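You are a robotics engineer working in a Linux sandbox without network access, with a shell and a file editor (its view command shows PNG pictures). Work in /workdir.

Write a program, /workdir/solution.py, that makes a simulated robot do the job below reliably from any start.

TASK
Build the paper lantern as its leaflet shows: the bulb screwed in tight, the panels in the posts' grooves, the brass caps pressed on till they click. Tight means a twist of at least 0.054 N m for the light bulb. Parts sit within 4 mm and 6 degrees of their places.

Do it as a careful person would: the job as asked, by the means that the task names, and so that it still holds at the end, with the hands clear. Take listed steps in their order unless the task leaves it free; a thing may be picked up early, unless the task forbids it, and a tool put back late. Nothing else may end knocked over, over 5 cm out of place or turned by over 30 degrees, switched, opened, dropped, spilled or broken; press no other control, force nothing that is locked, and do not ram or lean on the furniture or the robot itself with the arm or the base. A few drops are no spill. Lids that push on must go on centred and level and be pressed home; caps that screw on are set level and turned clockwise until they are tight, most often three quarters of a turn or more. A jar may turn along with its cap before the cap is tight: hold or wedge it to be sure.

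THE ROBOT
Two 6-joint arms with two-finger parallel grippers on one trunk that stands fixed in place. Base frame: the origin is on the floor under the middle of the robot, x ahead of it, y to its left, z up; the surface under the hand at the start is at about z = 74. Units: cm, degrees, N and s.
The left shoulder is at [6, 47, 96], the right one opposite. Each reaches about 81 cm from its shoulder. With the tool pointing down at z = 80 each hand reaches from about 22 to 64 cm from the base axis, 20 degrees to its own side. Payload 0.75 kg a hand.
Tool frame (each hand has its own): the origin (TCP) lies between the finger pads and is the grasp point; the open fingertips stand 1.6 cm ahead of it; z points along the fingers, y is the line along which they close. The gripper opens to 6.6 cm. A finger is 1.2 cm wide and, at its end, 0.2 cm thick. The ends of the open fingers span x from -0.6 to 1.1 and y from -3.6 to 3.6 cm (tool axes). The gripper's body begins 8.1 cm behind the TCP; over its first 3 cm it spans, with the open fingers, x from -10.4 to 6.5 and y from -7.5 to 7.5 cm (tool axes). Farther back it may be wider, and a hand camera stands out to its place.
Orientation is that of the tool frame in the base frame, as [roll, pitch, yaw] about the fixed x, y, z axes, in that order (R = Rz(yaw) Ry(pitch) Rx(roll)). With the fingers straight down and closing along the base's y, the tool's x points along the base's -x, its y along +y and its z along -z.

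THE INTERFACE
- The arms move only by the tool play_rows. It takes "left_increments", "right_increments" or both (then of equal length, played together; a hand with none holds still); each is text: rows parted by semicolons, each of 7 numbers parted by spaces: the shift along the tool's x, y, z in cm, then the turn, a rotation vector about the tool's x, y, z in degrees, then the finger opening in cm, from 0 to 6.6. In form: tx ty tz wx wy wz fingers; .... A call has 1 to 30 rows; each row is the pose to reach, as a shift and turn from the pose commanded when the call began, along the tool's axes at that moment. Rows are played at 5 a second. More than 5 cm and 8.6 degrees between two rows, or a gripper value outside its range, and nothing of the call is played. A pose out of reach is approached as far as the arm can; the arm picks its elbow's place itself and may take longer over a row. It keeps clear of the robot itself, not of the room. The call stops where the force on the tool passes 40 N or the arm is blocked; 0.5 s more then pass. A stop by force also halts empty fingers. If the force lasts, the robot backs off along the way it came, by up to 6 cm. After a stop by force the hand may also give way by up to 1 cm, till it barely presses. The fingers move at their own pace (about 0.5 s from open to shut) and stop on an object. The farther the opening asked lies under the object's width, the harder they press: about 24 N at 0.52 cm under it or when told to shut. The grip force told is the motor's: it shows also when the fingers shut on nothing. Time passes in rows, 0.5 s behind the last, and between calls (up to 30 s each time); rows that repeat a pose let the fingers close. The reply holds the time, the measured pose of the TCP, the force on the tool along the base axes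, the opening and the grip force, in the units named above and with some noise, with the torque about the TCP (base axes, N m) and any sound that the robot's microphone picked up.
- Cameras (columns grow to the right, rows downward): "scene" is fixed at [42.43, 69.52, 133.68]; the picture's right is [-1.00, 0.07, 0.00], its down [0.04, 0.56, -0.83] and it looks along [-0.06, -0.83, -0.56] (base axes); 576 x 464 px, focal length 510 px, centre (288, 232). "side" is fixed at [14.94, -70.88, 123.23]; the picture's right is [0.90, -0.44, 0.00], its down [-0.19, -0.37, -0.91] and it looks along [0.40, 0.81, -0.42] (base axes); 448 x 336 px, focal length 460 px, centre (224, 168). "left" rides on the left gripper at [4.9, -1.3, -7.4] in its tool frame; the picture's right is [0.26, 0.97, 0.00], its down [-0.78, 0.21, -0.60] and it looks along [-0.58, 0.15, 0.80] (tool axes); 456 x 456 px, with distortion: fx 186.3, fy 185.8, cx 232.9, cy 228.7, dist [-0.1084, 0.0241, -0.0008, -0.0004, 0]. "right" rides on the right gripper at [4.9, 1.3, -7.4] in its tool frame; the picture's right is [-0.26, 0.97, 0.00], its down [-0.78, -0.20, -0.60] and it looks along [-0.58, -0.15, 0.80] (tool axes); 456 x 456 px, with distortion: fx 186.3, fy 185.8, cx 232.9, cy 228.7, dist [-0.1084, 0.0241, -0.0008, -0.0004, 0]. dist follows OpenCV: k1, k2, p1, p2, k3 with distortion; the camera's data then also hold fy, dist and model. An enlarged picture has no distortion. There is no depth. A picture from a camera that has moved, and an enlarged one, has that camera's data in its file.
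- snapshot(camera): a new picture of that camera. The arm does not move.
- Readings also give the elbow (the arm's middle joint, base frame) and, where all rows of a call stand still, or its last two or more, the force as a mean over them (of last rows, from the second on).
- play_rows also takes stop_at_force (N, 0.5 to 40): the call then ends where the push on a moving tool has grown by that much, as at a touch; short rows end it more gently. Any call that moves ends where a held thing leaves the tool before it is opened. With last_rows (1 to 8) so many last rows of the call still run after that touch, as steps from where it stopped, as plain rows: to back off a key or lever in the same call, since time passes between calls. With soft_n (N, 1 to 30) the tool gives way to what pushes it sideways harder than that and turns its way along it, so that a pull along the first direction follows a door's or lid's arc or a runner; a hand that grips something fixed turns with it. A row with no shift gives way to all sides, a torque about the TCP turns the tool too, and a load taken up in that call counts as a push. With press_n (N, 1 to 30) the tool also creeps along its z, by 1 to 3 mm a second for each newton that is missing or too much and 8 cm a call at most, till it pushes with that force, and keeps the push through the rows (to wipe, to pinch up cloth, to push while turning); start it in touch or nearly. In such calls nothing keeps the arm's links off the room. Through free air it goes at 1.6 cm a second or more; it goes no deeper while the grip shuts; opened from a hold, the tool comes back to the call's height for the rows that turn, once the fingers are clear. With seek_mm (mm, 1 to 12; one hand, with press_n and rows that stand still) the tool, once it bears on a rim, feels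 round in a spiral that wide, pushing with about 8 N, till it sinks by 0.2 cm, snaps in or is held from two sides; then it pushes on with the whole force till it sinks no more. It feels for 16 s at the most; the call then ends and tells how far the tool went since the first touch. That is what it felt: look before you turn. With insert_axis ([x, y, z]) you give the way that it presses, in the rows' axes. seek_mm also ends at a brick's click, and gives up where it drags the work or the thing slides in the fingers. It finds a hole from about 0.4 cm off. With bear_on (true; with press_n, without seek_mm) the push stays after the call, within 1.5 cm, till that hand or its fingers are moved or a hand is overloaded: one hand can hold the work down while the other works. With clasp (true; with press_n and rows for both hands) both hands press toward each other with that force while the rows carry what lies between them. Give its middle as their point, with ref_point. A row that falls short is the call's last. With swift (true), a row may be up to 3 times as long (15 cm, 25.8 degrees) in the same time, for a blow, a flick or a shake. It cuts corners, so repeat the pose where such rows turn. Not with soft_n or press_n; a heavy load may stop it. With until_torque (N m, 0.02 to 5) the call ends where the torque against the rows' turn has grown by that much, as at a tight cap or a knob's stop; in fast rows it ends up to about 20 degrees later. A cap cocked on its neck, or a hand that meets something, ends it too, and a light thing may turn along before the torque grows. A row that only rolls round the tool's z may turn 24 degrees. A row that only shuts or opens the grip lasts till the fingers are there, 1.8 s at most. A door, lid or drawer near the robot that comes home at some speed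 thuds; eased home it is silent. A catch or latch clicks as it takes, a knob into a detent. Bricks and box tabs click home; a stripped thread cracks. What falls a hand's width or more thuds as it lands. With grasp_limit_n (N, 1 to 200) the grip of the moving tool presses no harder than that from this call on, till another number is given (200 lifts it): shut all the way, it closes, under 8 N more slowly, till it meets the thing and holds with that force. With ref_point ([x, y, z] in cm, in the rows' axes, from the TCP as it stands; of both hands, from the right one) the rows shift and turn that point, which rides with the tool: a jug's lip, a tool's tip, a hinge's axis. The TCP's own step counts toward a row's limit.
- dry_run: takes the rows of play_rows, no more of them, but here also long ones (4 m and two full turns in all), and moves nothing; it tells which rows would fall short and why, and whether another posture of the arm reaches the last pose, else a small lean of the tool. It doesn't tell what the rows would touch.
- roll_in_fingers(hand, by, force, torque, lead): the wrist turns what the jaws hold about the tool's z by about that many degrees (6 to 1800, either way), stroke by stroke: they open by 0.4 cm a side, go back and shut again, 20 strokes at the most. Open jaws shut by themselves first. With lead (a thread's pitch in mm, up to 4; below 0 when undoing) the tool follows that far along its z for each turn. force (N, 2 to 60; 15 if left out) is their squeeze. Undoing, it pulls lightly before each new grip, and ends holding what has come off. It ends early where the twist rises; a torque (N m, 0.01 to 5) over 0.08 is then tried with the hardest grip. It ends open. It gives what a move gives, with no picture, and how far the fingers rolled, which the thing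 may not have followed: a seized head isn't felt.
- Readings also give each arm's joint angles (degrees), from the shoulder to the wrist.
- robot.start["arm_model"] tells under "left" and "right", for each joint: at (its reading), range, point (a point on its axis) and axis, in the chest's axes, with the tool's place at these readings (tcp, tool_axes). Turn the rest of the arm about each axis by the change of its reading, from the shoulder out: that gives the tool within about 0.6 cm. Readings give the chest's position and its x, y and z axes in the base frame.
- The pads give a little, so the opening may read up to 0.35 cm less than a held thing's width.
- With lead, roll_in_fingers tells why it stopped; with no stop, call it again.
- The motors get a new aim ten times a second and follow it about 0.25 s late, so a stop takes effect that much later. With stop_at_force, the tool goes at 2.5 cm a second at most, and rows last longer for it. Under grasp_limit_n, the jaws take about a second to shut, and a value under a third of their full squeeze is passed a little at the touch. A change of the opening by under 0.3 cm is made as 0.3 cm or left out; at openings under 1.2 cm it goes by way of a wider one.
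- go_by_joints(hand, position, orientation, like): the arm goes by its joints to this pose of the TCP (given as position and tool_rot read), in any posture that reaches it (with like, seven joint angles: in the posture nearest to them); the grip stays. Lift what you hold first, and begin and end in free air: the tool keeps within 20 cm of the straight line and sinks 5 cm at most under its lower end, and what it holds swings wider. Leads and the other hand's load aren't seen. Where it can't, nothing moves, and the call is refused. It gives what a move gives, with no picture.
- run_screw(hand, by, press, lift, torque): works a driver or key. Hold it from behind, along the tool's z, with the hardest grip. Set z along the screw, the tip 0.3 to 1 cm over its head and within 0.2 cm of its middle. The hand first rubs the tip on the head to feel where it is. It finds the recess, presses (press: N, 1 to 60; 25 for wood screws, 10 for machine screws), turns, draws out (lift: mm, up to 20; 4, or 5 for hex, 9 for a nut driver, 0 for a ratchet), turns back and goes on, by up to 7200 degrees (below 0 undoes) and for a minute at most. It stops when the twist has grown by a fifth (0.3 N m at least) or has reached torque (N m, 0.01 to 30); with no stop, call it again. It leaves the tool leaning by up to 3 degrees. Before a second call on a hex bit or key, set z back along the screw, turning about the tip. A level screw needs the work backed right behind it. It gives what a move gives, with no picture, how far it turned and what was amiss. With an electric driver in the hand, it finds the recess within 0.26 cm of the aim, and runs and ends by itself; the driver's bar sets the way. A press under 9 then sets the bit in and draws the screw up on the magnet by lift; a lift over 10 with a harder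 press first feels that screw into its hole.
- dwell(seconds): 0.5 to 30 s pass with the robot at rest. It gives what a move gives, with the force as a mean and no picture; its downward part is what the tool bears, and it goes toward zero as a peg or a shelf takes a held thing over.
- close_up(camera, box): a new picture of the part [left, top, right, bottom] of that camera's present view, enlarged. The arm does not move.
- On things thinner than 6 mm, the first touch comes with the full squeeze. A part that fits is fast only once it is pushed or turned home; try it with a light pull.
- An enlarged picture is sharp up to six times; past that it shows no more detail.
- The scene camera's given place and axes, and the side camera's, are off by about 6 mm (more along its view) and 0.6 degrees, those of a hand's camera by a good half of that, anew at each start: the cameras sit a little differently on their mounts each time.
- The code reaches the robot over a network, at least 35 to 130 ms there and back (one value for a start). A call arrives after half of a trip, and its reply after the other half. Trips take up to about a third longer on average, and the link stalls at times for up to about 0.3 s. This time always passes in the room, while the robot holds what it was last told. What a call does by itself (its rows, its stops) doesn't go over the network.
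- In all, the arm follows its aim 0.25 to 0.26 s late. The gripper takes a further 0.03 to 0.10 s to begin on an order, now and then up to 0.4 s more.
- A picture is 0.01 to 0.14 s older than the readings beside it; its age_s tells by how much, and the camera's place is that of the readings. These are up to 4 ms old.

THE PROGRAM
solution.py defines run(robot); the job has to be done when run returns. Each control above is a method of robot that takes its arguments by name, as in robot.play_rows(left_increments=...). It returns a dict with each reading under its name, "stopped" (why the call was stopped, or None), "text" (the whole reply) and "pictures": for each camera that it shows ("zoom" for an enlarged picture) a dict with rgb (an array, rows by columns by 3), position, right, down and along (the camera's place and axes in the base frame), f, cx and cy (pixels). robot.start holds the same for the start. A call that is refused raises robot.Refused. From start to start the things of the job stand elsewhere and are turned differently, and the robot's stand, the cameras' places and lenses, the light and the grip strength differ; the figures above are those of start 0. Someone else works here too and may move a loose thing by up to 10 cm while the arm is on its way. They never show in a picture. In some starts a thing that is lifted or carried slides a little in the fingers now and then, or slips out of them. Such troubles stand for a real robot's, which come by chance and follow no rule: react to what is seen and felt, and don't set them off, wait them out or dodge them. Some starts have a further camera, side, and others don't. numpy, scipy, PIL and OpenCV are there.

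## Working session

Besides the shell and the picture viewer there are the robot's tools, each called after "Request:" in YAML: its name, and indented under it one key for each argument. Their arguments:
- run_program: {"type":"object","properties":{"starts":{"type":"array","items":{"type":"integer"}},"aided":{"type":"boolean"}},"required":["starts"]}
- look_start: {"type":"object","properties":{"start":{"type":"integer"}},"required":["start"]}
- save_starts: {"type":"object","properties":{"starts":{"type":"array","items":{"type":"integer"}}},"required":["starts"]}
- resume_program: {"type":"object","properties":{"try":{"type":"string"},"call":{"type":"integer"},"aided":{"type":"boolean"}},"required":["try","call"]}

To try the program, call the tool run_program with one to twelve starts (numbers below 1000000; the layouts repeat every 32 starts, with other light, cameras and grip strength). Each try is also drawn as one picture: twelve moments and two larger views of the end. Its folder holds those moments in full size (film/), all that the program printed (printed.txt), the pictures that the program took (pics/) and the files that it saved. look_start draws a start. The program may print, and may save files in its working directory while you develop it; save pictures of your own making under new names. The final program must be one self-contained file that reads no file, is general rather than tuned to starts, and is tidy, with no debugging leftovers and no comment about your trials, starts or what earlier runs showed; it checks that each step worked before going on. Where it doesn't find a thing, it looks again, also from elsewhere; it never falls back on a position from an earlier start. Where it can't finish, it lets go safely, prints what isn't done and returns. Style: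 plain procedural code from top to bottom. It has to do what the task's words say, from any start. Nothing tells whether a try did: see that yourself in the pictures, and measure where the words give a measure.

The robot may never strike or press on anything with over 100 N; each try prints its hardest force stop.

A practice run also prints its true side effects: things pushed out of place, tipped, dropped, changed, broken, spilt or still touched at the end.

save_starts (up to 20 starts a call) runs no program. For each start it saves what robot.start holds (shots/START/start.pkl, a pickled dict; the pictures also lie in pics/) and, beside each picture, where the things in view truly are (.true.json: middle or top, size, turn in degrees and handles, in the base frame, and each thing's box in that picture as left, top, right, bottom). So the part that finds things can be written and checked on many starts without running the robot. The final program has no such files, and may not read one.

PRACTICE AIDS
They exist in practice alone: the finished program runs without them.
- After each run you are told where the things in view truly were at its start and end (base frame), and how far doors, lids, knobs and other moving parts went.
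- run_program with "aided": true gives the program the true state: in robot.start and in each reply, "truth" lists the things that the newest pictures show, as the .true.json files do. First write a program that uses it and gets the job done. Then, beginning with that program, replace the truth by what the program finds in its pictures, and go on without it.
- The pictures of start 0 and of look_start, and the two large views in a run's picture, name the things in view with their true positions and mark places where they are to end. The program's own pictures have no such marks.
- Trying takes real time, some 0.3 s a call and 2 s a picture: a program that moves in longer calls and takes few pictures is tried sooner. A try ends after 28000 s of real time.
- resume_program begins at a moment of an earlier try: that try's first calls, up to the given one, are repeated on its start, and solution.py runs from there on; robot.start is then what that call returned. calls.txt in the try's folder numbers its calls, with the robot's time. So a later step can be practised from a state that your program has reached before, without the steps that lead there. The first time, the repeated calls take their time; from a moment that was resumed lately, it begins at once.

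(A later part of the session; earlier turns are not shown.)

View /tmp/m.png

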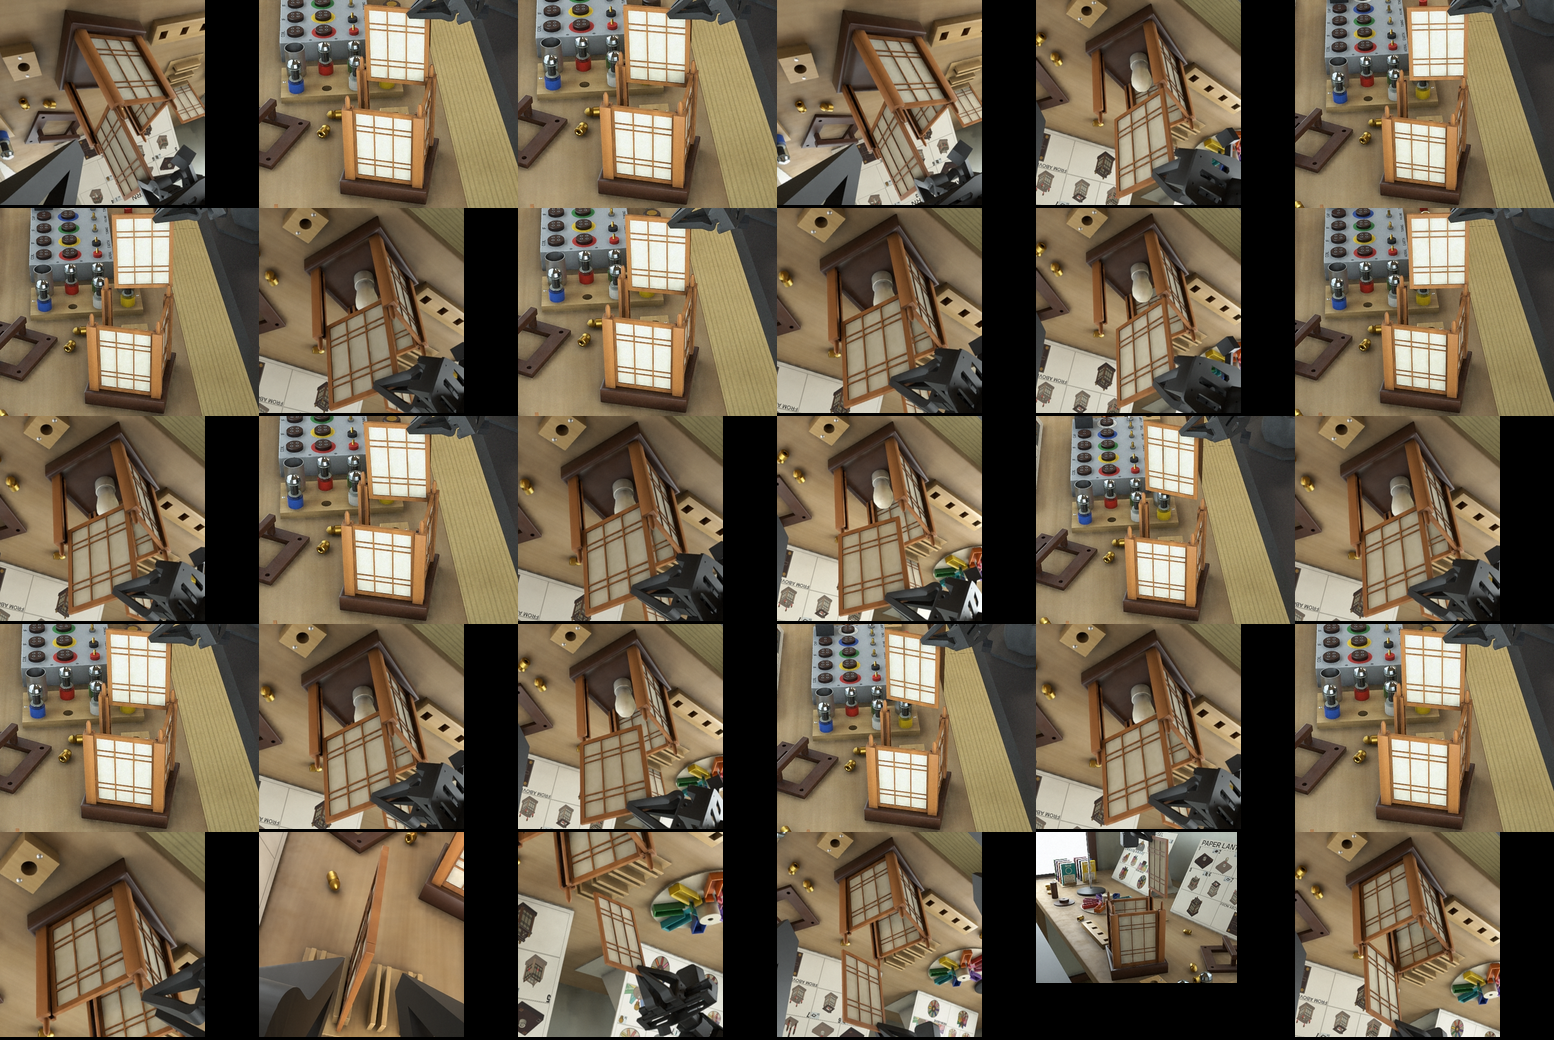

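```bash
cd /workdir && wc -l src/* && cat src/i_handling.py
```

```text
   180 src/a_geometry.py
   162 src/b_shapes.py
   231 src/c_edges.py
   188 src/d_estimate.py
   253 src/e_motion.py
   225 src/f_looking.py
   425 src/g_finding.py
   197 src/h_grips.py
   265 src/i_handling.py
   374 src/j_steps.py
   263 src/k_site.py
   191 src/l_job.py
  2954 total


# ---------------------------------------------------------------- taking, carrying and letting go

WEIGHT = {"frame": 1.0, "base": 6.5}
RELAY_COST = 3.5
TABLE_EDGE = -8.0
RESTS = {"cap": np.r_[turn_z(all_round(12)) @ LYING["cap"], turn_z(all_round(12))],
         "bulb": turn_z(all_round(12)) @ LYING["bulb"], "frame": turn_z(all_round(12))}


def go_to(cell, hand, tool, **options):
    """Brings the tool to a pose through free air, with the other arm out of the way."""
    q = posture(shoulder(cell, hand), tool)
    make_room(cell, hand, [q])
    insist(travel(cell, hand, q, **options) or (
        travel(cell, OTHER[hand], PARKED[OTHER[hand]]) and travel(cell, hand, q, **options)), "no free way")


def widest_opening(cell, hand, name, tool, width):
    """An opening that leaves the fingers as much room outside as inside."""
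    spares = np.arange(SPARE, 2.3, 0.2)
    free = clearance(cell, hand, np.array([tool] * len(spares)), width + spares, room(cell, [name]))
    return min(6.6, width + spares[np.argmax(np.minimum(free + 0.1, spares / 2) + 0.05 * spares)])


def reach_for(cell, hand, name, grip, width):
    """Looks at a part once more from close by and puts the open fingers round it."""
    planned = pose_of(cell, name) @ grip
    go_to(cell, hand, planned @ shift(0, 0, -BACK), opening=widest_opening(cell, hand, name, planned, width), hold=1)
    seen = sharpen(cell, name, hand, [grip[:3, 3]], 0.12, [name], rounds=3)[name]
    if seen == 0 or (not seen and cell["parents"][name] is None):
        lose(cell, name)
    insist(seen, f"{name} is not where it was")
    tool = pose_of(cell, name) @ grip
    insist(np.linalg.norm(tool - planned) < 1.5, f"{name} has moved")
    make_room(cell, hand, [posture(shoulder(cell, hand), tool)])
    settle(cell, hand, tool @ shift(0, 0, -2.8), 0.25)
    settle(cell, hand, tool, 0.2, tries=2)
    insist(np.linalg.norm((pose_of(cell, hand) - tool)[:3, 3]) < 1, "the fingers have met something")
    if borne(cell, hand):
        cell["arms"][hand]["trim"] = np.zeros(6)
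        go_straight(cell, hand, shift(0, 0, max((pose_of(cell, hand) - tool)[2, 3], 0) + 0.05) @ tool)


def shut_on(cell, hand, name, grip):
    """Shuts the fingers on the part between them, which is then taken to move with the hand."""
    holding = GRIPS[kind_of(name)]
    taken, held = holding["taken"][grip], holding["held"][grip]
    tool = pose_of(cell, name) @ taken
    set_fingers(cell, hand, 0, grasp_limit_n=holding["squeeze"])
    miss = to_twist(inverse(pose_of(cell, hand)) @ tool) * (1, 0, 1, 0, 1, 0)
    if cell["parents"][name] in (None, "racks"):
        cell["rested"][name] = cell["poses"][name], cell["parents"][name]
    set_frame(cell, name, from_twist(miss) @ inverse(held), doubt(0.01, 0.1), hand)
    loosen(cell, name, slide_doubt(cell, name, 0.15, 2))
    if kind_of(name) in LYING:
        askew = max(abs(held[2, 1]), abs(taken[2, 1] - held[2, 1]))
        loosen(cell, name, doubt(0.03, (2, 2, 4 + 30 * askew * (askew < 0.7)), held))
    cell["arms"][hand].update(holds=name, lift=WEIGHT.get(name, 0))


def take_hold(cell, hand, name, grip):
    taken, width = (GRIPS[kind_of(name)][key][grip] for key in ("taken", "width"))
    cell["tried"] = cell["tried"][-3:] + [(hand, pose_of(cell, name) @ taken)]
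    reach_for(cell, hand, name, taken, width)
    shut_on(cell, hand, name, grip)


def lift(cell, hand, rise):
    """Lifts what the hand has taken, and looks how it sits in the fingers."""
    go_straight(cell, hand, shift(0, 0, rise) @ pose_of(cell, hand), 1.2, hold=1)
    line_up(cell, hand, None, shape_of(cell["arms"][hand]["holds"])["boxes"][0], 0.25)


def pick_up(cell, hand, name, grip):
    rise = lift_for(cell, name)
    take_hold(cell, hand, name, grip)
    lift(cell, hand, rise)
    cell["tried"] = []


def let_go(cell, hand, pose, covariance, parent=None):
    """Opens the fingers and draws back. The part is taken to be at this pose."""
    arm = cell["arms"][hand]
    name, tool = arm["holds"], pose_of(cell, hand)
    arm.update(holds=None, lift=0)
    set_frame(cell, name, pose, covariance, parent)
    set_fingers(cell, hand, widest_opening(cell, hand, name, tool, arm["width"] + 0.2))
    go_straight(cell, hand, tool @ shift(0, 0, -BACK))


def tool_for(cell, hand, place):
    """The tool's pose that brings the held part to a place."""
    return place @ inverse(cell["poses"][cell["arms"][hand]["holds"]])


def bring_over(cell, hand, place, rise=LIFT):
    go_to(cell, hand, tool_for(cell, hand, shift(0, 0, rise) @ place), hold=1)
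    make_room(cell, hand, [posture(shoulder(cell, hand), tool_for(cell, hand, place))])


def hover(cell, hand, place, tolerance=0.2, tries=3):
    """Brings the held part to a place in free air."""
    settle(cell, hand, tool_for(cell, hand, place), tolerance, cell["poses"][cell["arms"][hand]["holds"]][:3, 3], tries)


def ease_in(cell, hand, *steps, pace=0.8):
    """Goes on through places of the held part, each with the force that it exerts if it is held up there."""
    return push(cell, hand, [(tool_for(cell, hand, place), force) for place, force in steps], pace)


def line_up(cell, hand, onto, points, tolerance, others=(), afresh=False):
    """Looks at the held part, and at what it goes onto, till some points of it are known well against that.

    Where the cameras at hand do not suffice, the other hand comes to look. Afresh, the hand's own camera,
    which may have mistaken an edge, is asked last. A part that may lie anywhere can be put down unseen.
    """
    name = cell["arms"][hand]["holds"]
    axis = cell["poses"][name][:3, 2]
    loosen(cell, name, slide_doubt(cell, name, 0.15, 3))
    if onto:
        loosen(cell, "base", doubt((0.1, 0.1, 0), (0, 0, 0.7)))
    names = [onto] * bool(onto) + list(others) + [name]
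    working = grown(arm_at(cell, hand, joints(cell, hand)), 5)
    if afresh:
        loosen(cell, name, slide_doubt(cell, name, 0.6, 8))
        sharpen(cell, name, onto, points, tolerance, names, OTHER[hand], working, 3, [hand + " camera"])
    seen = sharpen(cell, name, onto, points, tolerance, names)
    if not seen[name]:
        loosen(cell, name, slide_doubt(cell, name, 0.5, 20))
    if not seen[name] or seen.get(onto) == 0 or point_doubt(cell, onto, name, points) > 2 * tolerance:
        again = sharpen(cell, name, onto, points, tolerance, names, OTHER[hand], working, 3)
        if onto and seen[onto] == again[onto] == 0:
            lose(cell, "base")
        insist(not onto or "base" not in cell["lost"], "the base has moved")
        insist(seen[name] or again[name] or (not onto and kind_of(name) in RESTS), f"{name} is not seen in the hand")
    insist(cell["poses"][name][:3, 2] @ axis > 0.7, f"{name} lies the other way round in the hand")


def on_table(cell):
    return [name for name in parts(cell, "base", *RESTS) if cell["parents"][name] is None]


def lower_onto(cell, hand, place):
    """Brings the held part down on a free place."""
    name = cell["arms"][hand]["holds"]
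    check_places(cell, [other for other in on_table(cell) if np.linalg.norm((pose_of(cell, other) - place)[:2, 3])
                        < 11 + sum(np.abs(shape_of(part)["boxes"][..., :2]).max() for part in (name, other))])
    others = box_list(GROUND[1:] + loose_bodies(cell, ["racks"] * (kind_of(name) not in RESTS)))
    insist(gaps([(place[None], shape_of(name)["boxes"])], others)[0] > 0, f"the place for {name} is taken")
    bring_over(cell, hand, place)
    line_up(cell, hand, None, [(0, 0, 0)], 0.2)
    hover(cell, hand, shift(0, 0, 1.2) @ place, 0.3)
    ease_in(cell, hand, (place, -(1 + cell["arms"][hand]["lift"]) * Z))


def put_down(cell, hand, place):
    name = cell["arms"][hand]["holds"]
    lower_onto(cell, hand, place)
    let_go(cell, hand, place, resting_doubt(name, place, 0.4, 6))
    sharpen(cell, name, hand, [(0, 0, 0)], 0.15, [name], rounds=2)


def regrip(cell, hand, grip, place):
    """Stands the held part on the table and shifts the fingers on it, opened so little that it cannot fall."""
    arm = cell["arms"][hand]
    name = arm["holds"]
    lower_onto(cell, hand, place)
    upright = levelled(pose_of(cell, name), place[2, 3])
    upright[:2, 3] += (pose_of(cell, hand)[:2, 3] - upright[:2, 3]) @ np.outer(*[pose_of(cell, hand)[:2, 1]] * 2)
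    arm["holds"] = None
    set_frame(cell, name, upright, resting_doubt(name, upright, 0.2, 2))
    set_fingers(cell, hand, arm["width"] + 0.8)
    go_straight(cell, hand, upright @ GRIPS[kind_of(name)]["taken"][grip], 0.8)
    shut_on(cell, hand, name, grip)
    lift(cell, hand, LIFT)


def table_spots(cell, step):
    """Points of the table before the leaflets that things may be put on."""
    return apply(pose_of(cell, "racks"), grid_points(np.arange(-5, 27, step), np.arange(-39, 9, step), [0]))


def resting_places(cell, name, margin, count):
    """Some poses at which a part may be put down, a margin away from everything else."""
    rests = RESTS.get(kind_of(name), turn_z(all_round(12)))
    places = (shift(*table_spots(cell, 1.5).T)[:, None] @ rests).reshape(-1, 4, 4)
    places = cell["random"].permutation(places)[:5 * count]
    fixed = box_list(cell["scenery"] + loose_bodies(cell, [name]) + cell["reserved"])
    return places[gaps([(places, shape_of(name)["boxes"])], fixed, margin + 0.1) > margin][:count]


def onward_ease(cell, name, places, goals, worth, rise):
    """For each of the places, how easily a part gets from there to one of the goals, each of which has a worth."""
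    loose, before, results = as_if_loose(cell, name), worth[:, None] - GRIPS[kind_of(name)]["cost"], []
    for hand in HANDS:
        at_goal = ease(loose, hand, name, goals, "held", before, rise, 2000).max(0)
        results.append(ease(loose, hand, name, places, "taken", at_goal, most=3000).max(1))
    return np.max(results, 0) - RELAY_COST


def best_relay(cell, name, goals, later):
    """The best move to a place on the table, from where the part can go on to a goal in a later cell."""
    best, taking = (-np.inf, None, None, None), [ease_of_taking(cell, hand, name) for hand in HANDS]
    for margin, count, further in ((4, 300, 0), (2.5, 500, 0), (1.5, 800, 1), (1, 1200, 2)):
        enough = best[0] > np.max(taking) - (3 + further) * RELAY_COST or np.max(taking) == -np.inf
        places = [] if enough else resting_places(cell, name, margin, count)
        if len(places):
            putting = np.array([ease(cell, hand, name, places, "held", before, most=2000)
                                for hand, before in zip(HANDS, taking)])
            worth = onward_ease(later, name, places, goals, np.zeros(len(goals)), RISE[kind_of(name)])
            for _ in range(further):
                worth = np.maximum(worth, onward_ease(later, name, places, places, worth - RELAY_COST, LIFT))
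            near_edge = np.maximum(TABLE_EDGE + 11 - (inverse(pose_of(cell, "racks")) @ places)[:, 0, 3], 0)
            scores = putting + (worth - near_edge / 4)[:, None]
            hand, k, grip = np.unravel_index(np.argmax(scores), scores.shape)
            best = max(best, (scores[hand, k, grip], HANDS[hand], grip, places[k]), key=lambda move: move[0])
    return best


def best_regrip(cell, name, goals):
    """The best place on the table to stand a held post or panel on, and the grip near the present one to change to."""
    hand, grips, loose = holder_of(cell, name), GRIPS[kind_of(name)], as_if_loose(cell, name)
    change, places = cell["poses"][name] @ grips["taken"], resting_places(cell, name, 2.5, 400)
    near = (np.linalg.norm(change[:, :3, 3], axis=1) < 2.5) & (change[:, 1, 1] > 0.9)
    before = np.where(near, -grips["cost"], -np.inf) - drop_costs(goals)[:, None]
    at_goal = ease(loose, hand, name, goals, "held", before, RISE[kind_of(name)]).max(0)
    scores = ease(loose, hand, name, places, "taken", ease(cell, hand, name, places, "held", 0) + at_goal)
    k, grip = np.unravel_index(np.argmax(scores), scores.shape)
    return scores[k, grip] - 2 * RELAY_COST, hand, grip, places[k]


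def fetch(cell, name, goals):
    """Takes a part so that it can be brought to one of the goals, if need be by way of a place on the table.

    Gives the hand that has it and the goal's index.
    """
    kind = kind_of(name)
    for _ in range(10):
        locate_lost(cell)
        holder = holder_of(cell, name)
        score, hand, grip, goal = best_move(cell, name, goals, drop_costs(goals), RISE[kind])
        relay = (-np.inf,)
        if kind in RESTS and score < -1.5 * RELAY_COST:
            relay = best_relay(cell, name, goals, cell)
        elif holder and score < -LAST_RESORT:
            relay = best_regrip(cell, name, goals)
        if holder and relay[0] > score and kind in RESTS:
            put_down(cell, holder, relay[3])
        elif holder and relay[0] > score:
            regrip(cell, holder, *relay[2:])
        elif holder and score > -np.inf:
            return holder, goal
        elif holder:
            tools = tool_for(cell, holder, goals)
            free = np.minimum(clearance(cell, holder, tools, cell["arms"][holder]["width"], room(cell)),
                              10 * joint_room(posture(shoulder(cell, holder), tools)))
            insist(free.max() > -0.2, f"{name} is held so that it cannot be put anywhere")
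            return holder, np.argmax(free)
        else:
            score, hand, grip = max((score, hand, grip), relay[:3], key=lambda move: move[0])
            insist(score > -np.inf, f"{name} is out of reach")
            pick_up(cell, hand, name, grip)
    raise RuntimeError(f"{name} cannot be brought to its place")
```

```bash
cd /workdir && cat src/f_looking.py src/d_estimate.py
```

```text
# ---------------------------------------------------------------- measuring parts in pictures

LEAST_QUALITY = 0.42
END_FOR_END = shift(0, 0, 2.5) @ turn_x(np.pi)


def screens(cell, camera, name):
    """The bodies that may hide a part from a camera."""
    bodies = [(pose_of(cell, other), shape_of(other)["boxes"]) for other in parts(cell) if other != name]
    for hand in HANDS:
        links = link_poses(shoulder(cell, hand), joints(cell, hand))
        if camera == hand + " camera":
            bodies += finger_bodies(links[6], cell["arms"][hand]["width"], np.arange(0, 9.1, 0.75))
        else:
            bodies += arm_bodies(hand, links, cell["arms"][hand]["width"])
    return bodies + GROUND + cell["scenery"][:2]


def sighting(cell, camera, name):
    """A part's pose before a camera, its sensitivity and covariance, and the screens in the part's axes."""
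    pose, rows = relation(cell, camera, name)
    back = inverse(pose_of(cell, name))
    return (pose, rows, rows @ cell["doubt"] @ rows.T + PICTURE_DOUBT,
            [(back @ body, boxes) for body, boxes in screens(cell, camera, name)])


def measure(cell, view, name, leeway=None, least_count=0):
    """Improves all estimates by a part's edges in a picture. Gives the match's quality, None if it is hidden.

    Where the match is poor, the part may have moved within the leeway (a covariance).
    """
    pose, rows, spread, hiding = sighting(cell, view["camera"], name)
    shape = PLAIN_POST if name in cell["unread"] else shape_of(name)
    fit = match_shape(view, shape, pose, spread, hiding)
    if fit is None or fit["count"] < least_count:
        return None
    if fit["quality"] < 0.55 and leeway is not None:
        wider = match_shape(view, shape, pose, spread + leeway, hiding)
        enough = wider and wider["count"] > (220 if name == "base" else 60)
        if enough and wider["quality"] > max(0.5, fit["quality"] + 0.15):
            loosen(cell, name, leeway)
            fit, spread = wider, spread + leeway
    if fit["quality"] < LEAST_QUALITY - 0.1 * (name == "racks") or fit["surprise"] > 35:
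        return 0.0
    absorb(cell, rows, spread, fit["information"], fit["twist"])
    return fit["quality"]


def slide_doubt(cell, name, shifts, turns_deg):
    """How a held part may move between the pads. One that is held by its ends may also tilt."""
    tilt = 1.2 + 6 * (abs(cell["poses"][name][1, 2]) > 0.7)
    return doubt((shifts, 0.03, shifts), (tilt, turns_deg, tilt), inverse(cell["poses"][name]))


def resting_doubt(name, pose, shifts, turn_deg):
    """How a part may move on the table."""
    axes = inverse(pose) @ shift(*corners_of_shape(shape_of(name), pose).mean(0))
    return doubt((shifts, shifts, 0.02), (0.1, 0.1, turn_deg), axes) + doubt(0.03, 2) * (kind_of(name) in LYING)


def leeway_of(cell, name):
    """How a part may have moved unnoticed."""
    if cell["parents"][name] in HANDS:
        return slide_doubt(cell, name, 0.7, 8)
    if cell["parents"][name] is None:
        return resting_doubt(name, pose_of(cell, name), 0.7, 7)
    return doubt(0.1, 2)


def zoom_box(cell, camera, points):
    """The box of a camera's picture that shows the points, or as many of them as it can."""
    lens = cell["lenses"][camera]
    pixels = np.clip(to_pixels(lens, apply(inverse(pose_of(cell, camera)), points)), 0, lens["size"])
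    low, high = pixels.min(0), pixels.max(0)
    half = lens["size"] / 2 * np.clip(((high - low) / lens["size"]).max(), 1 / 6, 1)
    middle = np.clip((low + high) / 2, half, lens["size"] - half)
    return np.round(np.r_[middle - half, middle + half]).astype(int)


def round_about(points, radius):
    return (np.reshape(points, (-1, 1, 3)) + radius * np.r_[np.eye(3), -np.eye(3)]).reshape(-1, 3)


def corners_of_shape(shape, pose):
    return apply(pose, list(itertools.product(*zip(shape["boxes"].min((0, 1)), shape["boxes"].max((0, 1))))))


def corners_of(cell, name):
    return corners_of_shape(shape_of(name), pose_of(cell, name))


def take_view(cell, camera, points):
    """An enlarged picture of the place where these points are."""
    reply = listen(cell, cell["robot"].close_up(camera=camera.split()[0], box=zoom_box(cell, camera, points).tolist()))
    return make_view(camera, reply["pictures"]["zoom"])


def check_ends(cell, view, name):
    """From afar a cap looks the same end for end. Takes it the other way round if a picture clearly says so."""
    kept, turned = copy_of(cell), copy_of(cell)
    change_axes(turned, name, END_FOR_END)
    needed = max((measure(kept, view, name, leeway_of(kept, name)) or 0) + 0.15, 0.62)
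    if needed < 0.95 and (measure(turned, view, name, leeway_of(turned, name), 60) or 0) > needed:
        change_axes(cell, name, END_FOR_END)


def look(cell, camera, names, points):
    """Measures the parts in one picture of the points. Gives each part's quality."""
    view = take_view(cell, camera, points)
    for name in names:
        if kind_of(name) == "cap" and cell["parents"][name] != "frame" and camera.split()[0] in HANDS:
            check_ends(cell, view, name)
    return {name: measure(cell, view, name, leeway_of(cell, name)) for name in names}


# ---------------------------------------------------------------- choosing where to look from

def imagine_view(cell, camera, points):
    lens, box = cell["lenses"][camera], zoom_box(cell, camera, points)
    scale = lens["size"][0] / (box[2] - box[0])
    return dict(lens, focal=lens["focal"] * scale, centre=(lens["centre"] - box[:2]) * scale)


def imagine_look(cell, camera, names, points):
    """Lessens the doubts as a picture would. Gives the number of edge samples of each part."""
    view, counts = imagine_view(cell, camera, points), []
    for name in names:
        pose, rows, spread, hiding = sighting(cell, camera, name)
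        samples = edge_samples(view, shape_of(name), pose, hiding)
        counts.append(len(samples[0]))
        if counts[-1] >= 30:
            _, normals, motion = sample_motion(view, pose, *samples[:2])
            slopes = (normals[:, None] @ motion)[:, 0]
            absorb(cell, rows, spread, 0.4 * slopes.T @ (slopes / sample_variance(view, pose, samples)[:, None]))
    return counts


def viewpoints(cell, hand, point, distances, margin, keep_off=(), count=40):
    """Postures, well clear of everything, in which the hand's camera has a point in sight."""
    rng, n = cell["random"], 2500
    mount, base = cell["poses"][hand + " camera"], shoulder(cell, hand)
    azimuth = heading(point - base[:3, 3]) + rng.normal(0, 50 * DEG, n)
    tools = (tool_turn(azimuth, rng.uniform(-25, 60, n) * DEG) @ turn_x(rng.normal(0, 20 * DEG, n))
             @ turn_z(rng.normal(0, 25 * DEG, n)))
    sight = unit(np.c_[rng.uniform(-0.5, 0.5, n), rng.uniform(-0.55, 0.25, n), np.ones(n)])
    target = apply(mount, sight * rng.uniform(*distances, (n, 1)))
    tools[:, :3, 3] = point - (tools[:, :3, :3] @ target[:, :, None])[..., 0]
    qs = posture(base, tools)
    qs = qs[joint_room(qs) > 3 * DEG][:10 * count]
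    if len(qs) == 0:
        return qs
    fixed = room(cell, more=other_arm(cell, hand) + list(keep_off))
    return qs[gaps(arm_at(cell, hand, qs), fixed, margin + 0.1) > margin][:count]


def imagine_at(cell, hand, q):
    trial = copy_of(cell)
    set_reading(trial, hand, q - joints(cell, hand) + cell["arms"][hand]["read"])
    return trial


def joint_travel(cell, hand, q):
    return np.linalg.norm((q - joints(cell, hand)) * JOINT_REACH, axis=-1)


def go_look(cell, hand, q):
    return travel(cell, hand, q, hold=1, opening=6.6)


def calibrate(cell, hand):
    """Looks at the base from very different postures, till the hand's true pose follows from its joints."""
    camera, done = hand + " camera", 0
    for _ in range(14):
        socket, gains = apply(pose_of(cell, "base"), (0, 0, 3)), []
        qs = viewpoints(cell, hand, socket, (20, 42), 5.5 if done < 3 else 4, count=120)
        for q in qs:
            trial = imagine_at(cell, hand, q)
            spread = sighting(trial, camera, "base")[2]
            shown = imagine_look(trial, camera, ["base"], corners_of(cell, "base"))[0]
            gains.append(np.linalg.slogdet(spread)[1] - np.linalg.slogdet(sighting(trial, camera, "base")[2])[1]
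                         - 20 * (shown < 400) - joint_travel(cell, hand, q) / (6 if done < 2 else 60))
        if len(qs) and go_look(cell, hand, qs[np.argmax(gains)]):
            check_places(cell, ["base"] * (done < 4))
            border = 1 + 2 * point_doubt(cell, camera, "base", [(0, 0, 0)])
            seen = look(cell, camera, ["base"], round_about(corners_of(cell, "base"), border))["base"]
            done += bool(seen)
            check_places(cell, ["base"] * (not seen))
        if done == 8:
            return
    insist(done > 4, f"the {hand} hand does not see the base")


def sharpen(cell, name, against, points, tolerance, names, helper=None, keep_off=(), rounds=4, without=()):
    """Looks at the named parts till some points of one are known well against another frame.

    The helper is a hand that may go elsewhere to look. Gives each part's best quality, None if it was hidden.
    """
    qualities, used = dict.fromkeys(names), set(without)
    for done in range(rounds):
        before = point_doubt(cell, against, name, points)
        if qualities[name] is not None and before < tolerance:
            break
        shown = round_about(np.concatenate([corners_of(cell, part) for part in names]), 0.6)
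        options = [(camera, None) for camera in cell["lenses"] if camera not in used]
        if helper:
            middle = apply(pose_of(cell, name), points).mean(0)
            options += [(helper + " camera", q) for q in viewpoints(cell, helper, middle, (14, 34), 3, keep_off, 20)]
        worth = []
        for camera, q in options:
            trial = copy_of(cell) if q is None else imagine_at(cell, helper, q)
            count = imagine_look(trial, camera, names, shown)[names.index(name)]
            after = point_doubt(trial, against, name, points)
            gain = np.log(max(before, 0.8 * tolerance) / max(after, 0.8 * tolerance))
            effort = 0 if q is None else 0.15 + joint_travel(cell, helper, q) / 400
            worth.append(gain + 0.4 * min(count / 150, 1) * (count >= 30 and qualities[name] is None) - effort)
        if not options or (done and max(worth) < 0.05):
            break
        camera, q = options[np.argmax(worth)]
        if q is None or go_look(cell, helper, q):
            used.add(camera)
            for part, quality in look(cell, camera, names, shown).items():
                qualities[part] = quality if qualities[part] is None else max(qualities[part], quality or 0)
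    return qualities


# ---------------------------------------------------------------- where things are: one Kalman filter for all
# Each frame (a shoulder, a camera, a part) has a pose on its parent and six places in the covariance.
# A hand's frame follows from its joints: their readings, a fixed offset and a small passing slack.

SLACK = 0.1 * DEG
JOINT_OFFSETS = DEG * np.array([1.2, 1.0, 0.8, 3.5, 1.5, 1.5])
PICTURE_DOUBT = np.diag([0.008 ** 2] * 3 + [(0.04 * DEG) ** 2] * 3)


def doubt(shifts, turns_deg, axes=np.eye(4)):
    """A covariance of a twist, from standard deviations along and about the given axes."""
    sizes = np.r_[np.ones(3) * shifts, np.ones(3) * turns_deg * DEG]
    return adjoint(axes) @ np.diag(sizes ** 2) @ adjoint(axes).T


def slot(cell, name):
    first = 6 * cell["slots"].setdefault(name, len(cell["slots"]))
    return slice(first, first + 6)


def set_doubt(cell, name, covariance):
    place = slot(cell, name)
    cell["doubt"][place, :] = cell["doubt"][:, place] = 0
    cell["doubt"][place, place] = covariance


def loosen(cell, name, covariance):
    cell["doubt"][slot(cell, name), slot(cell, name)] += covariance


def set_frame(cell, name, pose, covariance, parent=None):
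    cell["poses"][name], cell["parents"][name] = pose, parent
    cell["lost"].pop(name, None)
    set_doubt(cell, name, covariance)


def change_axes(cell, name, change):
    """Gives a frame new axes, which have this pose in its old ones."""
    place, carry = slot(cell, name), adjoint(inverse(change))
    cell["poses"][name] = cell["poses"][name] @ change
    cell["doubt"][place, :] = carry @ cell["doubt"][place, :]
    cell["doubt"][:, place] = cell["doubt"][:, place] @ carry.T


def lose(cell, name):
    """Notes that a part has to be sought. One that has left a hand is put out of the way, under that spot."""
    if cell["parents"][name] in HANDS:
        set_frame(cell, name, shift(*pose_of(cell, name)[:2, 3], TABLE * (name == "base")), doubt(1, 1))
    elif cell["parents"][name]:
        cell["rested"][name] = cell["poses"][name], cell["parents"][name]
    cell["lost"][name] = np.r_[pose_of(cell, name)[:2, 3], TABLE]


def copy_of(cell):
    """A cell that can be changed without changing this one."""
    return dict(cell, doubt=cell["doubt"].copy(), arms={hand: dict(cell["arms"][hand]) for hand in HANDS},
                **{key: dict(cell[key]) for key in ("poses", "parents", "slots", "angles", "lost", "unread")})


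def parts(cell, *kinds):
    return [name for name in cell["poses"] if kind_of(name) in (kinds or SHAPES)]


def joints(cell, hand):
    return cell["arms"][hand]["read"] + cell["angles"][hand + " offsets"] + cell["angles"][hand + " slack"]


def shoulder(cell, hand):
    return cell["poses"][hand + " shoulder"]


def pose_of(cell, name):
    if name is None:
        return np.eye(4)
    if name in HANDS:
        return forward(shoulder(cell, name), joints(cell, name))
    return pose_of(cell, cell["parents"][name]) @ cell["poses"][name]


def sensitivity(cell, name):
    """How the frame moves, as a twist in the base frame, with each entry of the filter."""
    if name is None:
        return np.zeros((6, len(cell["doubt"])))
    if name in HANDS:
        result = sensitivity(cell, name + " shoulder")
        twists = joint_twists(link_poses(shoulder(cell, name), joints(cell, name)))
        result[:, slot(cell, name + " offsets")] = result[:, slot(cell, name + " slack")] = twists
        return result
    result = sensitivity(cell, cell["parents"][name])
    result[:, slot(cell, name)] += adjoint(pose_of(cell, name))
    return result


def relation(cell, seen_from, name):
    """The pose of one frame in the axes of another, and its sensitivity as a twist in its own axes."""
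    pose = pose_of(cell, name)
    rows = adjoint(inverse(pose)) @ (sensitivity(cell, name) - sensitivity(cell, seen_from))
    return inverse(pose_of(cell, seen_from)) @ pose, rows


def point_doubt(cell, seen_from, name, points):
    """The largest standard deviation of any of the points on one frame against another frame."""
    rows = relation(cell, seen_from, name)[1]
    spread = rows @ cell["doubt"] @ rows.T
    levers = [adjoint(shift(*-np.array(point, float)))[:3] for point in points]
    return np.sqrt(max(np.linalg.eigvalsh(lever @ spread @ lever.T)[-1] for lever in levers))


def absorb(cell, rows, spread, information, twist=np.zeros(6)):
    """Takes in what was learned about a relation: its likeliest twist, and the information gained on it."""
    gain = cell["doubt"] @ rows.T @ np.linalg.inv(spread)
    cell["doubt"] -= gain @ (spread - np.linalg.inv(np.linalg.inv(spread) + information)) @ gain.T
    step = gain @ twist
    cell["doubt"] = (cell["doubt"] + cell["doubt"].T) / 2 + np.diag((0.04 * step) ** 2)
    if twist.any():
        for name in cell["poses"]:
            cell["poses"][name] = cell["poses"][name] @ from_twist(step[slot(cell, name)])
        for name in cell["angles"]:
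            cell["angles"][name] = cell["angles"][name] + step[slot(cell, name)]


def set_reading(cell, hand, read):
    """New joint readings. The farther a joint has turned, the less is known of its slack."""
    arm, place = cell["arms"][hand], slot(cell, hand + " slack")
    kept = np.exp(-np.abs(read - arm["read"]) / (15 * DEG))
    arm["read"] = read
    cell["angles"][hand + " slack"] = cell["angles"][hand + " slack"] * kept
    cell["doubt"][place, :] *= kept[:, None]
    cell["doubt"][:, place] *= kept
    loosen(cell, hand + " slack", np.diag((1 - kept ** 2) * SLACK ** 2))


def read_pose(reply, hand):
    roll, pitch, yaw = np.array(reply[hand + "_tool_rot"]) * DEG
    return shift(*reply[hand + "_position"]) @ turn_z(yaw) @ turn_y(pitch) @ turn_x(roll)


def listen(cell, reply):
    """Counts the caps that have snapped on and not popped off again."""
    heard = " ".join(line for line in reply["text"].splitlines() if line.startswith("heard"))
    cell["snaps"] += heard.count("snap") + heard.count("click") - heard.count("pop")
    return reply


def note(cell, reply):
    """Takes the readings from a reply of the robot."""
    for hand in HANDS:
        set_reading(cell, hand, posture(SHOULDER[hand], read_pose(reply, hand)))
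        cell["arms"][hand].update(width=reply[hand + "_width"], force=np.array(reply[hand + "_force"]))
    return listen(cell, reply)


def given_pose(picture):
    pose = shift(*picture["position"])
    left, _, right = np.linalg.svd(np.c_[picture["right"], picture["down"], picture["along"]])
    pose[:3, :3] = left @ right
    return pose


def make_view(camera, picture):
    return {"camera": camera, "rgb": picture["rgb"], "dist": picture.get("dist"),
            "focal": np.array([picture["f"], picture.get("fy", picture["f"])]),
            "centre": np.array([picture["cx"], picture["cy"]]) - 0.5, "size": np.array(picture["rgb"].shape[1::-1])}


def start_cell(robot):
    cell = {"robot": robot, "doubt": np.zeros((216, 216)), "slots": {}, "poses": {}, "parents": {}, "angles": {},
            "arms": {}, "lenses": {}, "scenery": [], "ceiling": [], "reserved": [], "lost": {},
            "unread": {}, "tried": [], "rested": {}, "fitted": {}, "snaps": 0, "random": np.random.default_rng(1)}
    for hand in HANDS:
        read = posture(SHOULDER[hand], read_pose(robot.start, hand))
        cell["arms"][hand] = {"read": read, "aim": read, "opening": 6.6, "holds": None, "lift": 0}
        set_frame(cell, hand + " shoulder", SHOULDER[hand], doubt(0.45, 0.6))
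        for name, sizes in ((" offsets", JOINT_OFFSETS), (" slack", np.full(6, SLACK))):
            cell["angles"][hand + name] = np.zeros(6)
            set_doubt(cell, hand + name, np.diag(sizes ** 2))
    for name, picture in robot.start["pictures"].items():
        camera = name + " camera"
        cell["lenses"][camera] = make_view(camera, picture)
        if name in HANDS:
            mount = inverse(read_pose(robot.start, name)) @ given_pose(picture)
            set_frame(cell, camera, mount, doubt((0.35, 0.35, 0.6), 0.35), name)
        else:
            set_frame(cell, camera, given_pose(picture), doubt((0.6, 0.6, 1.3), 0.6))
    note(cell, robot.start)
    return cell
```

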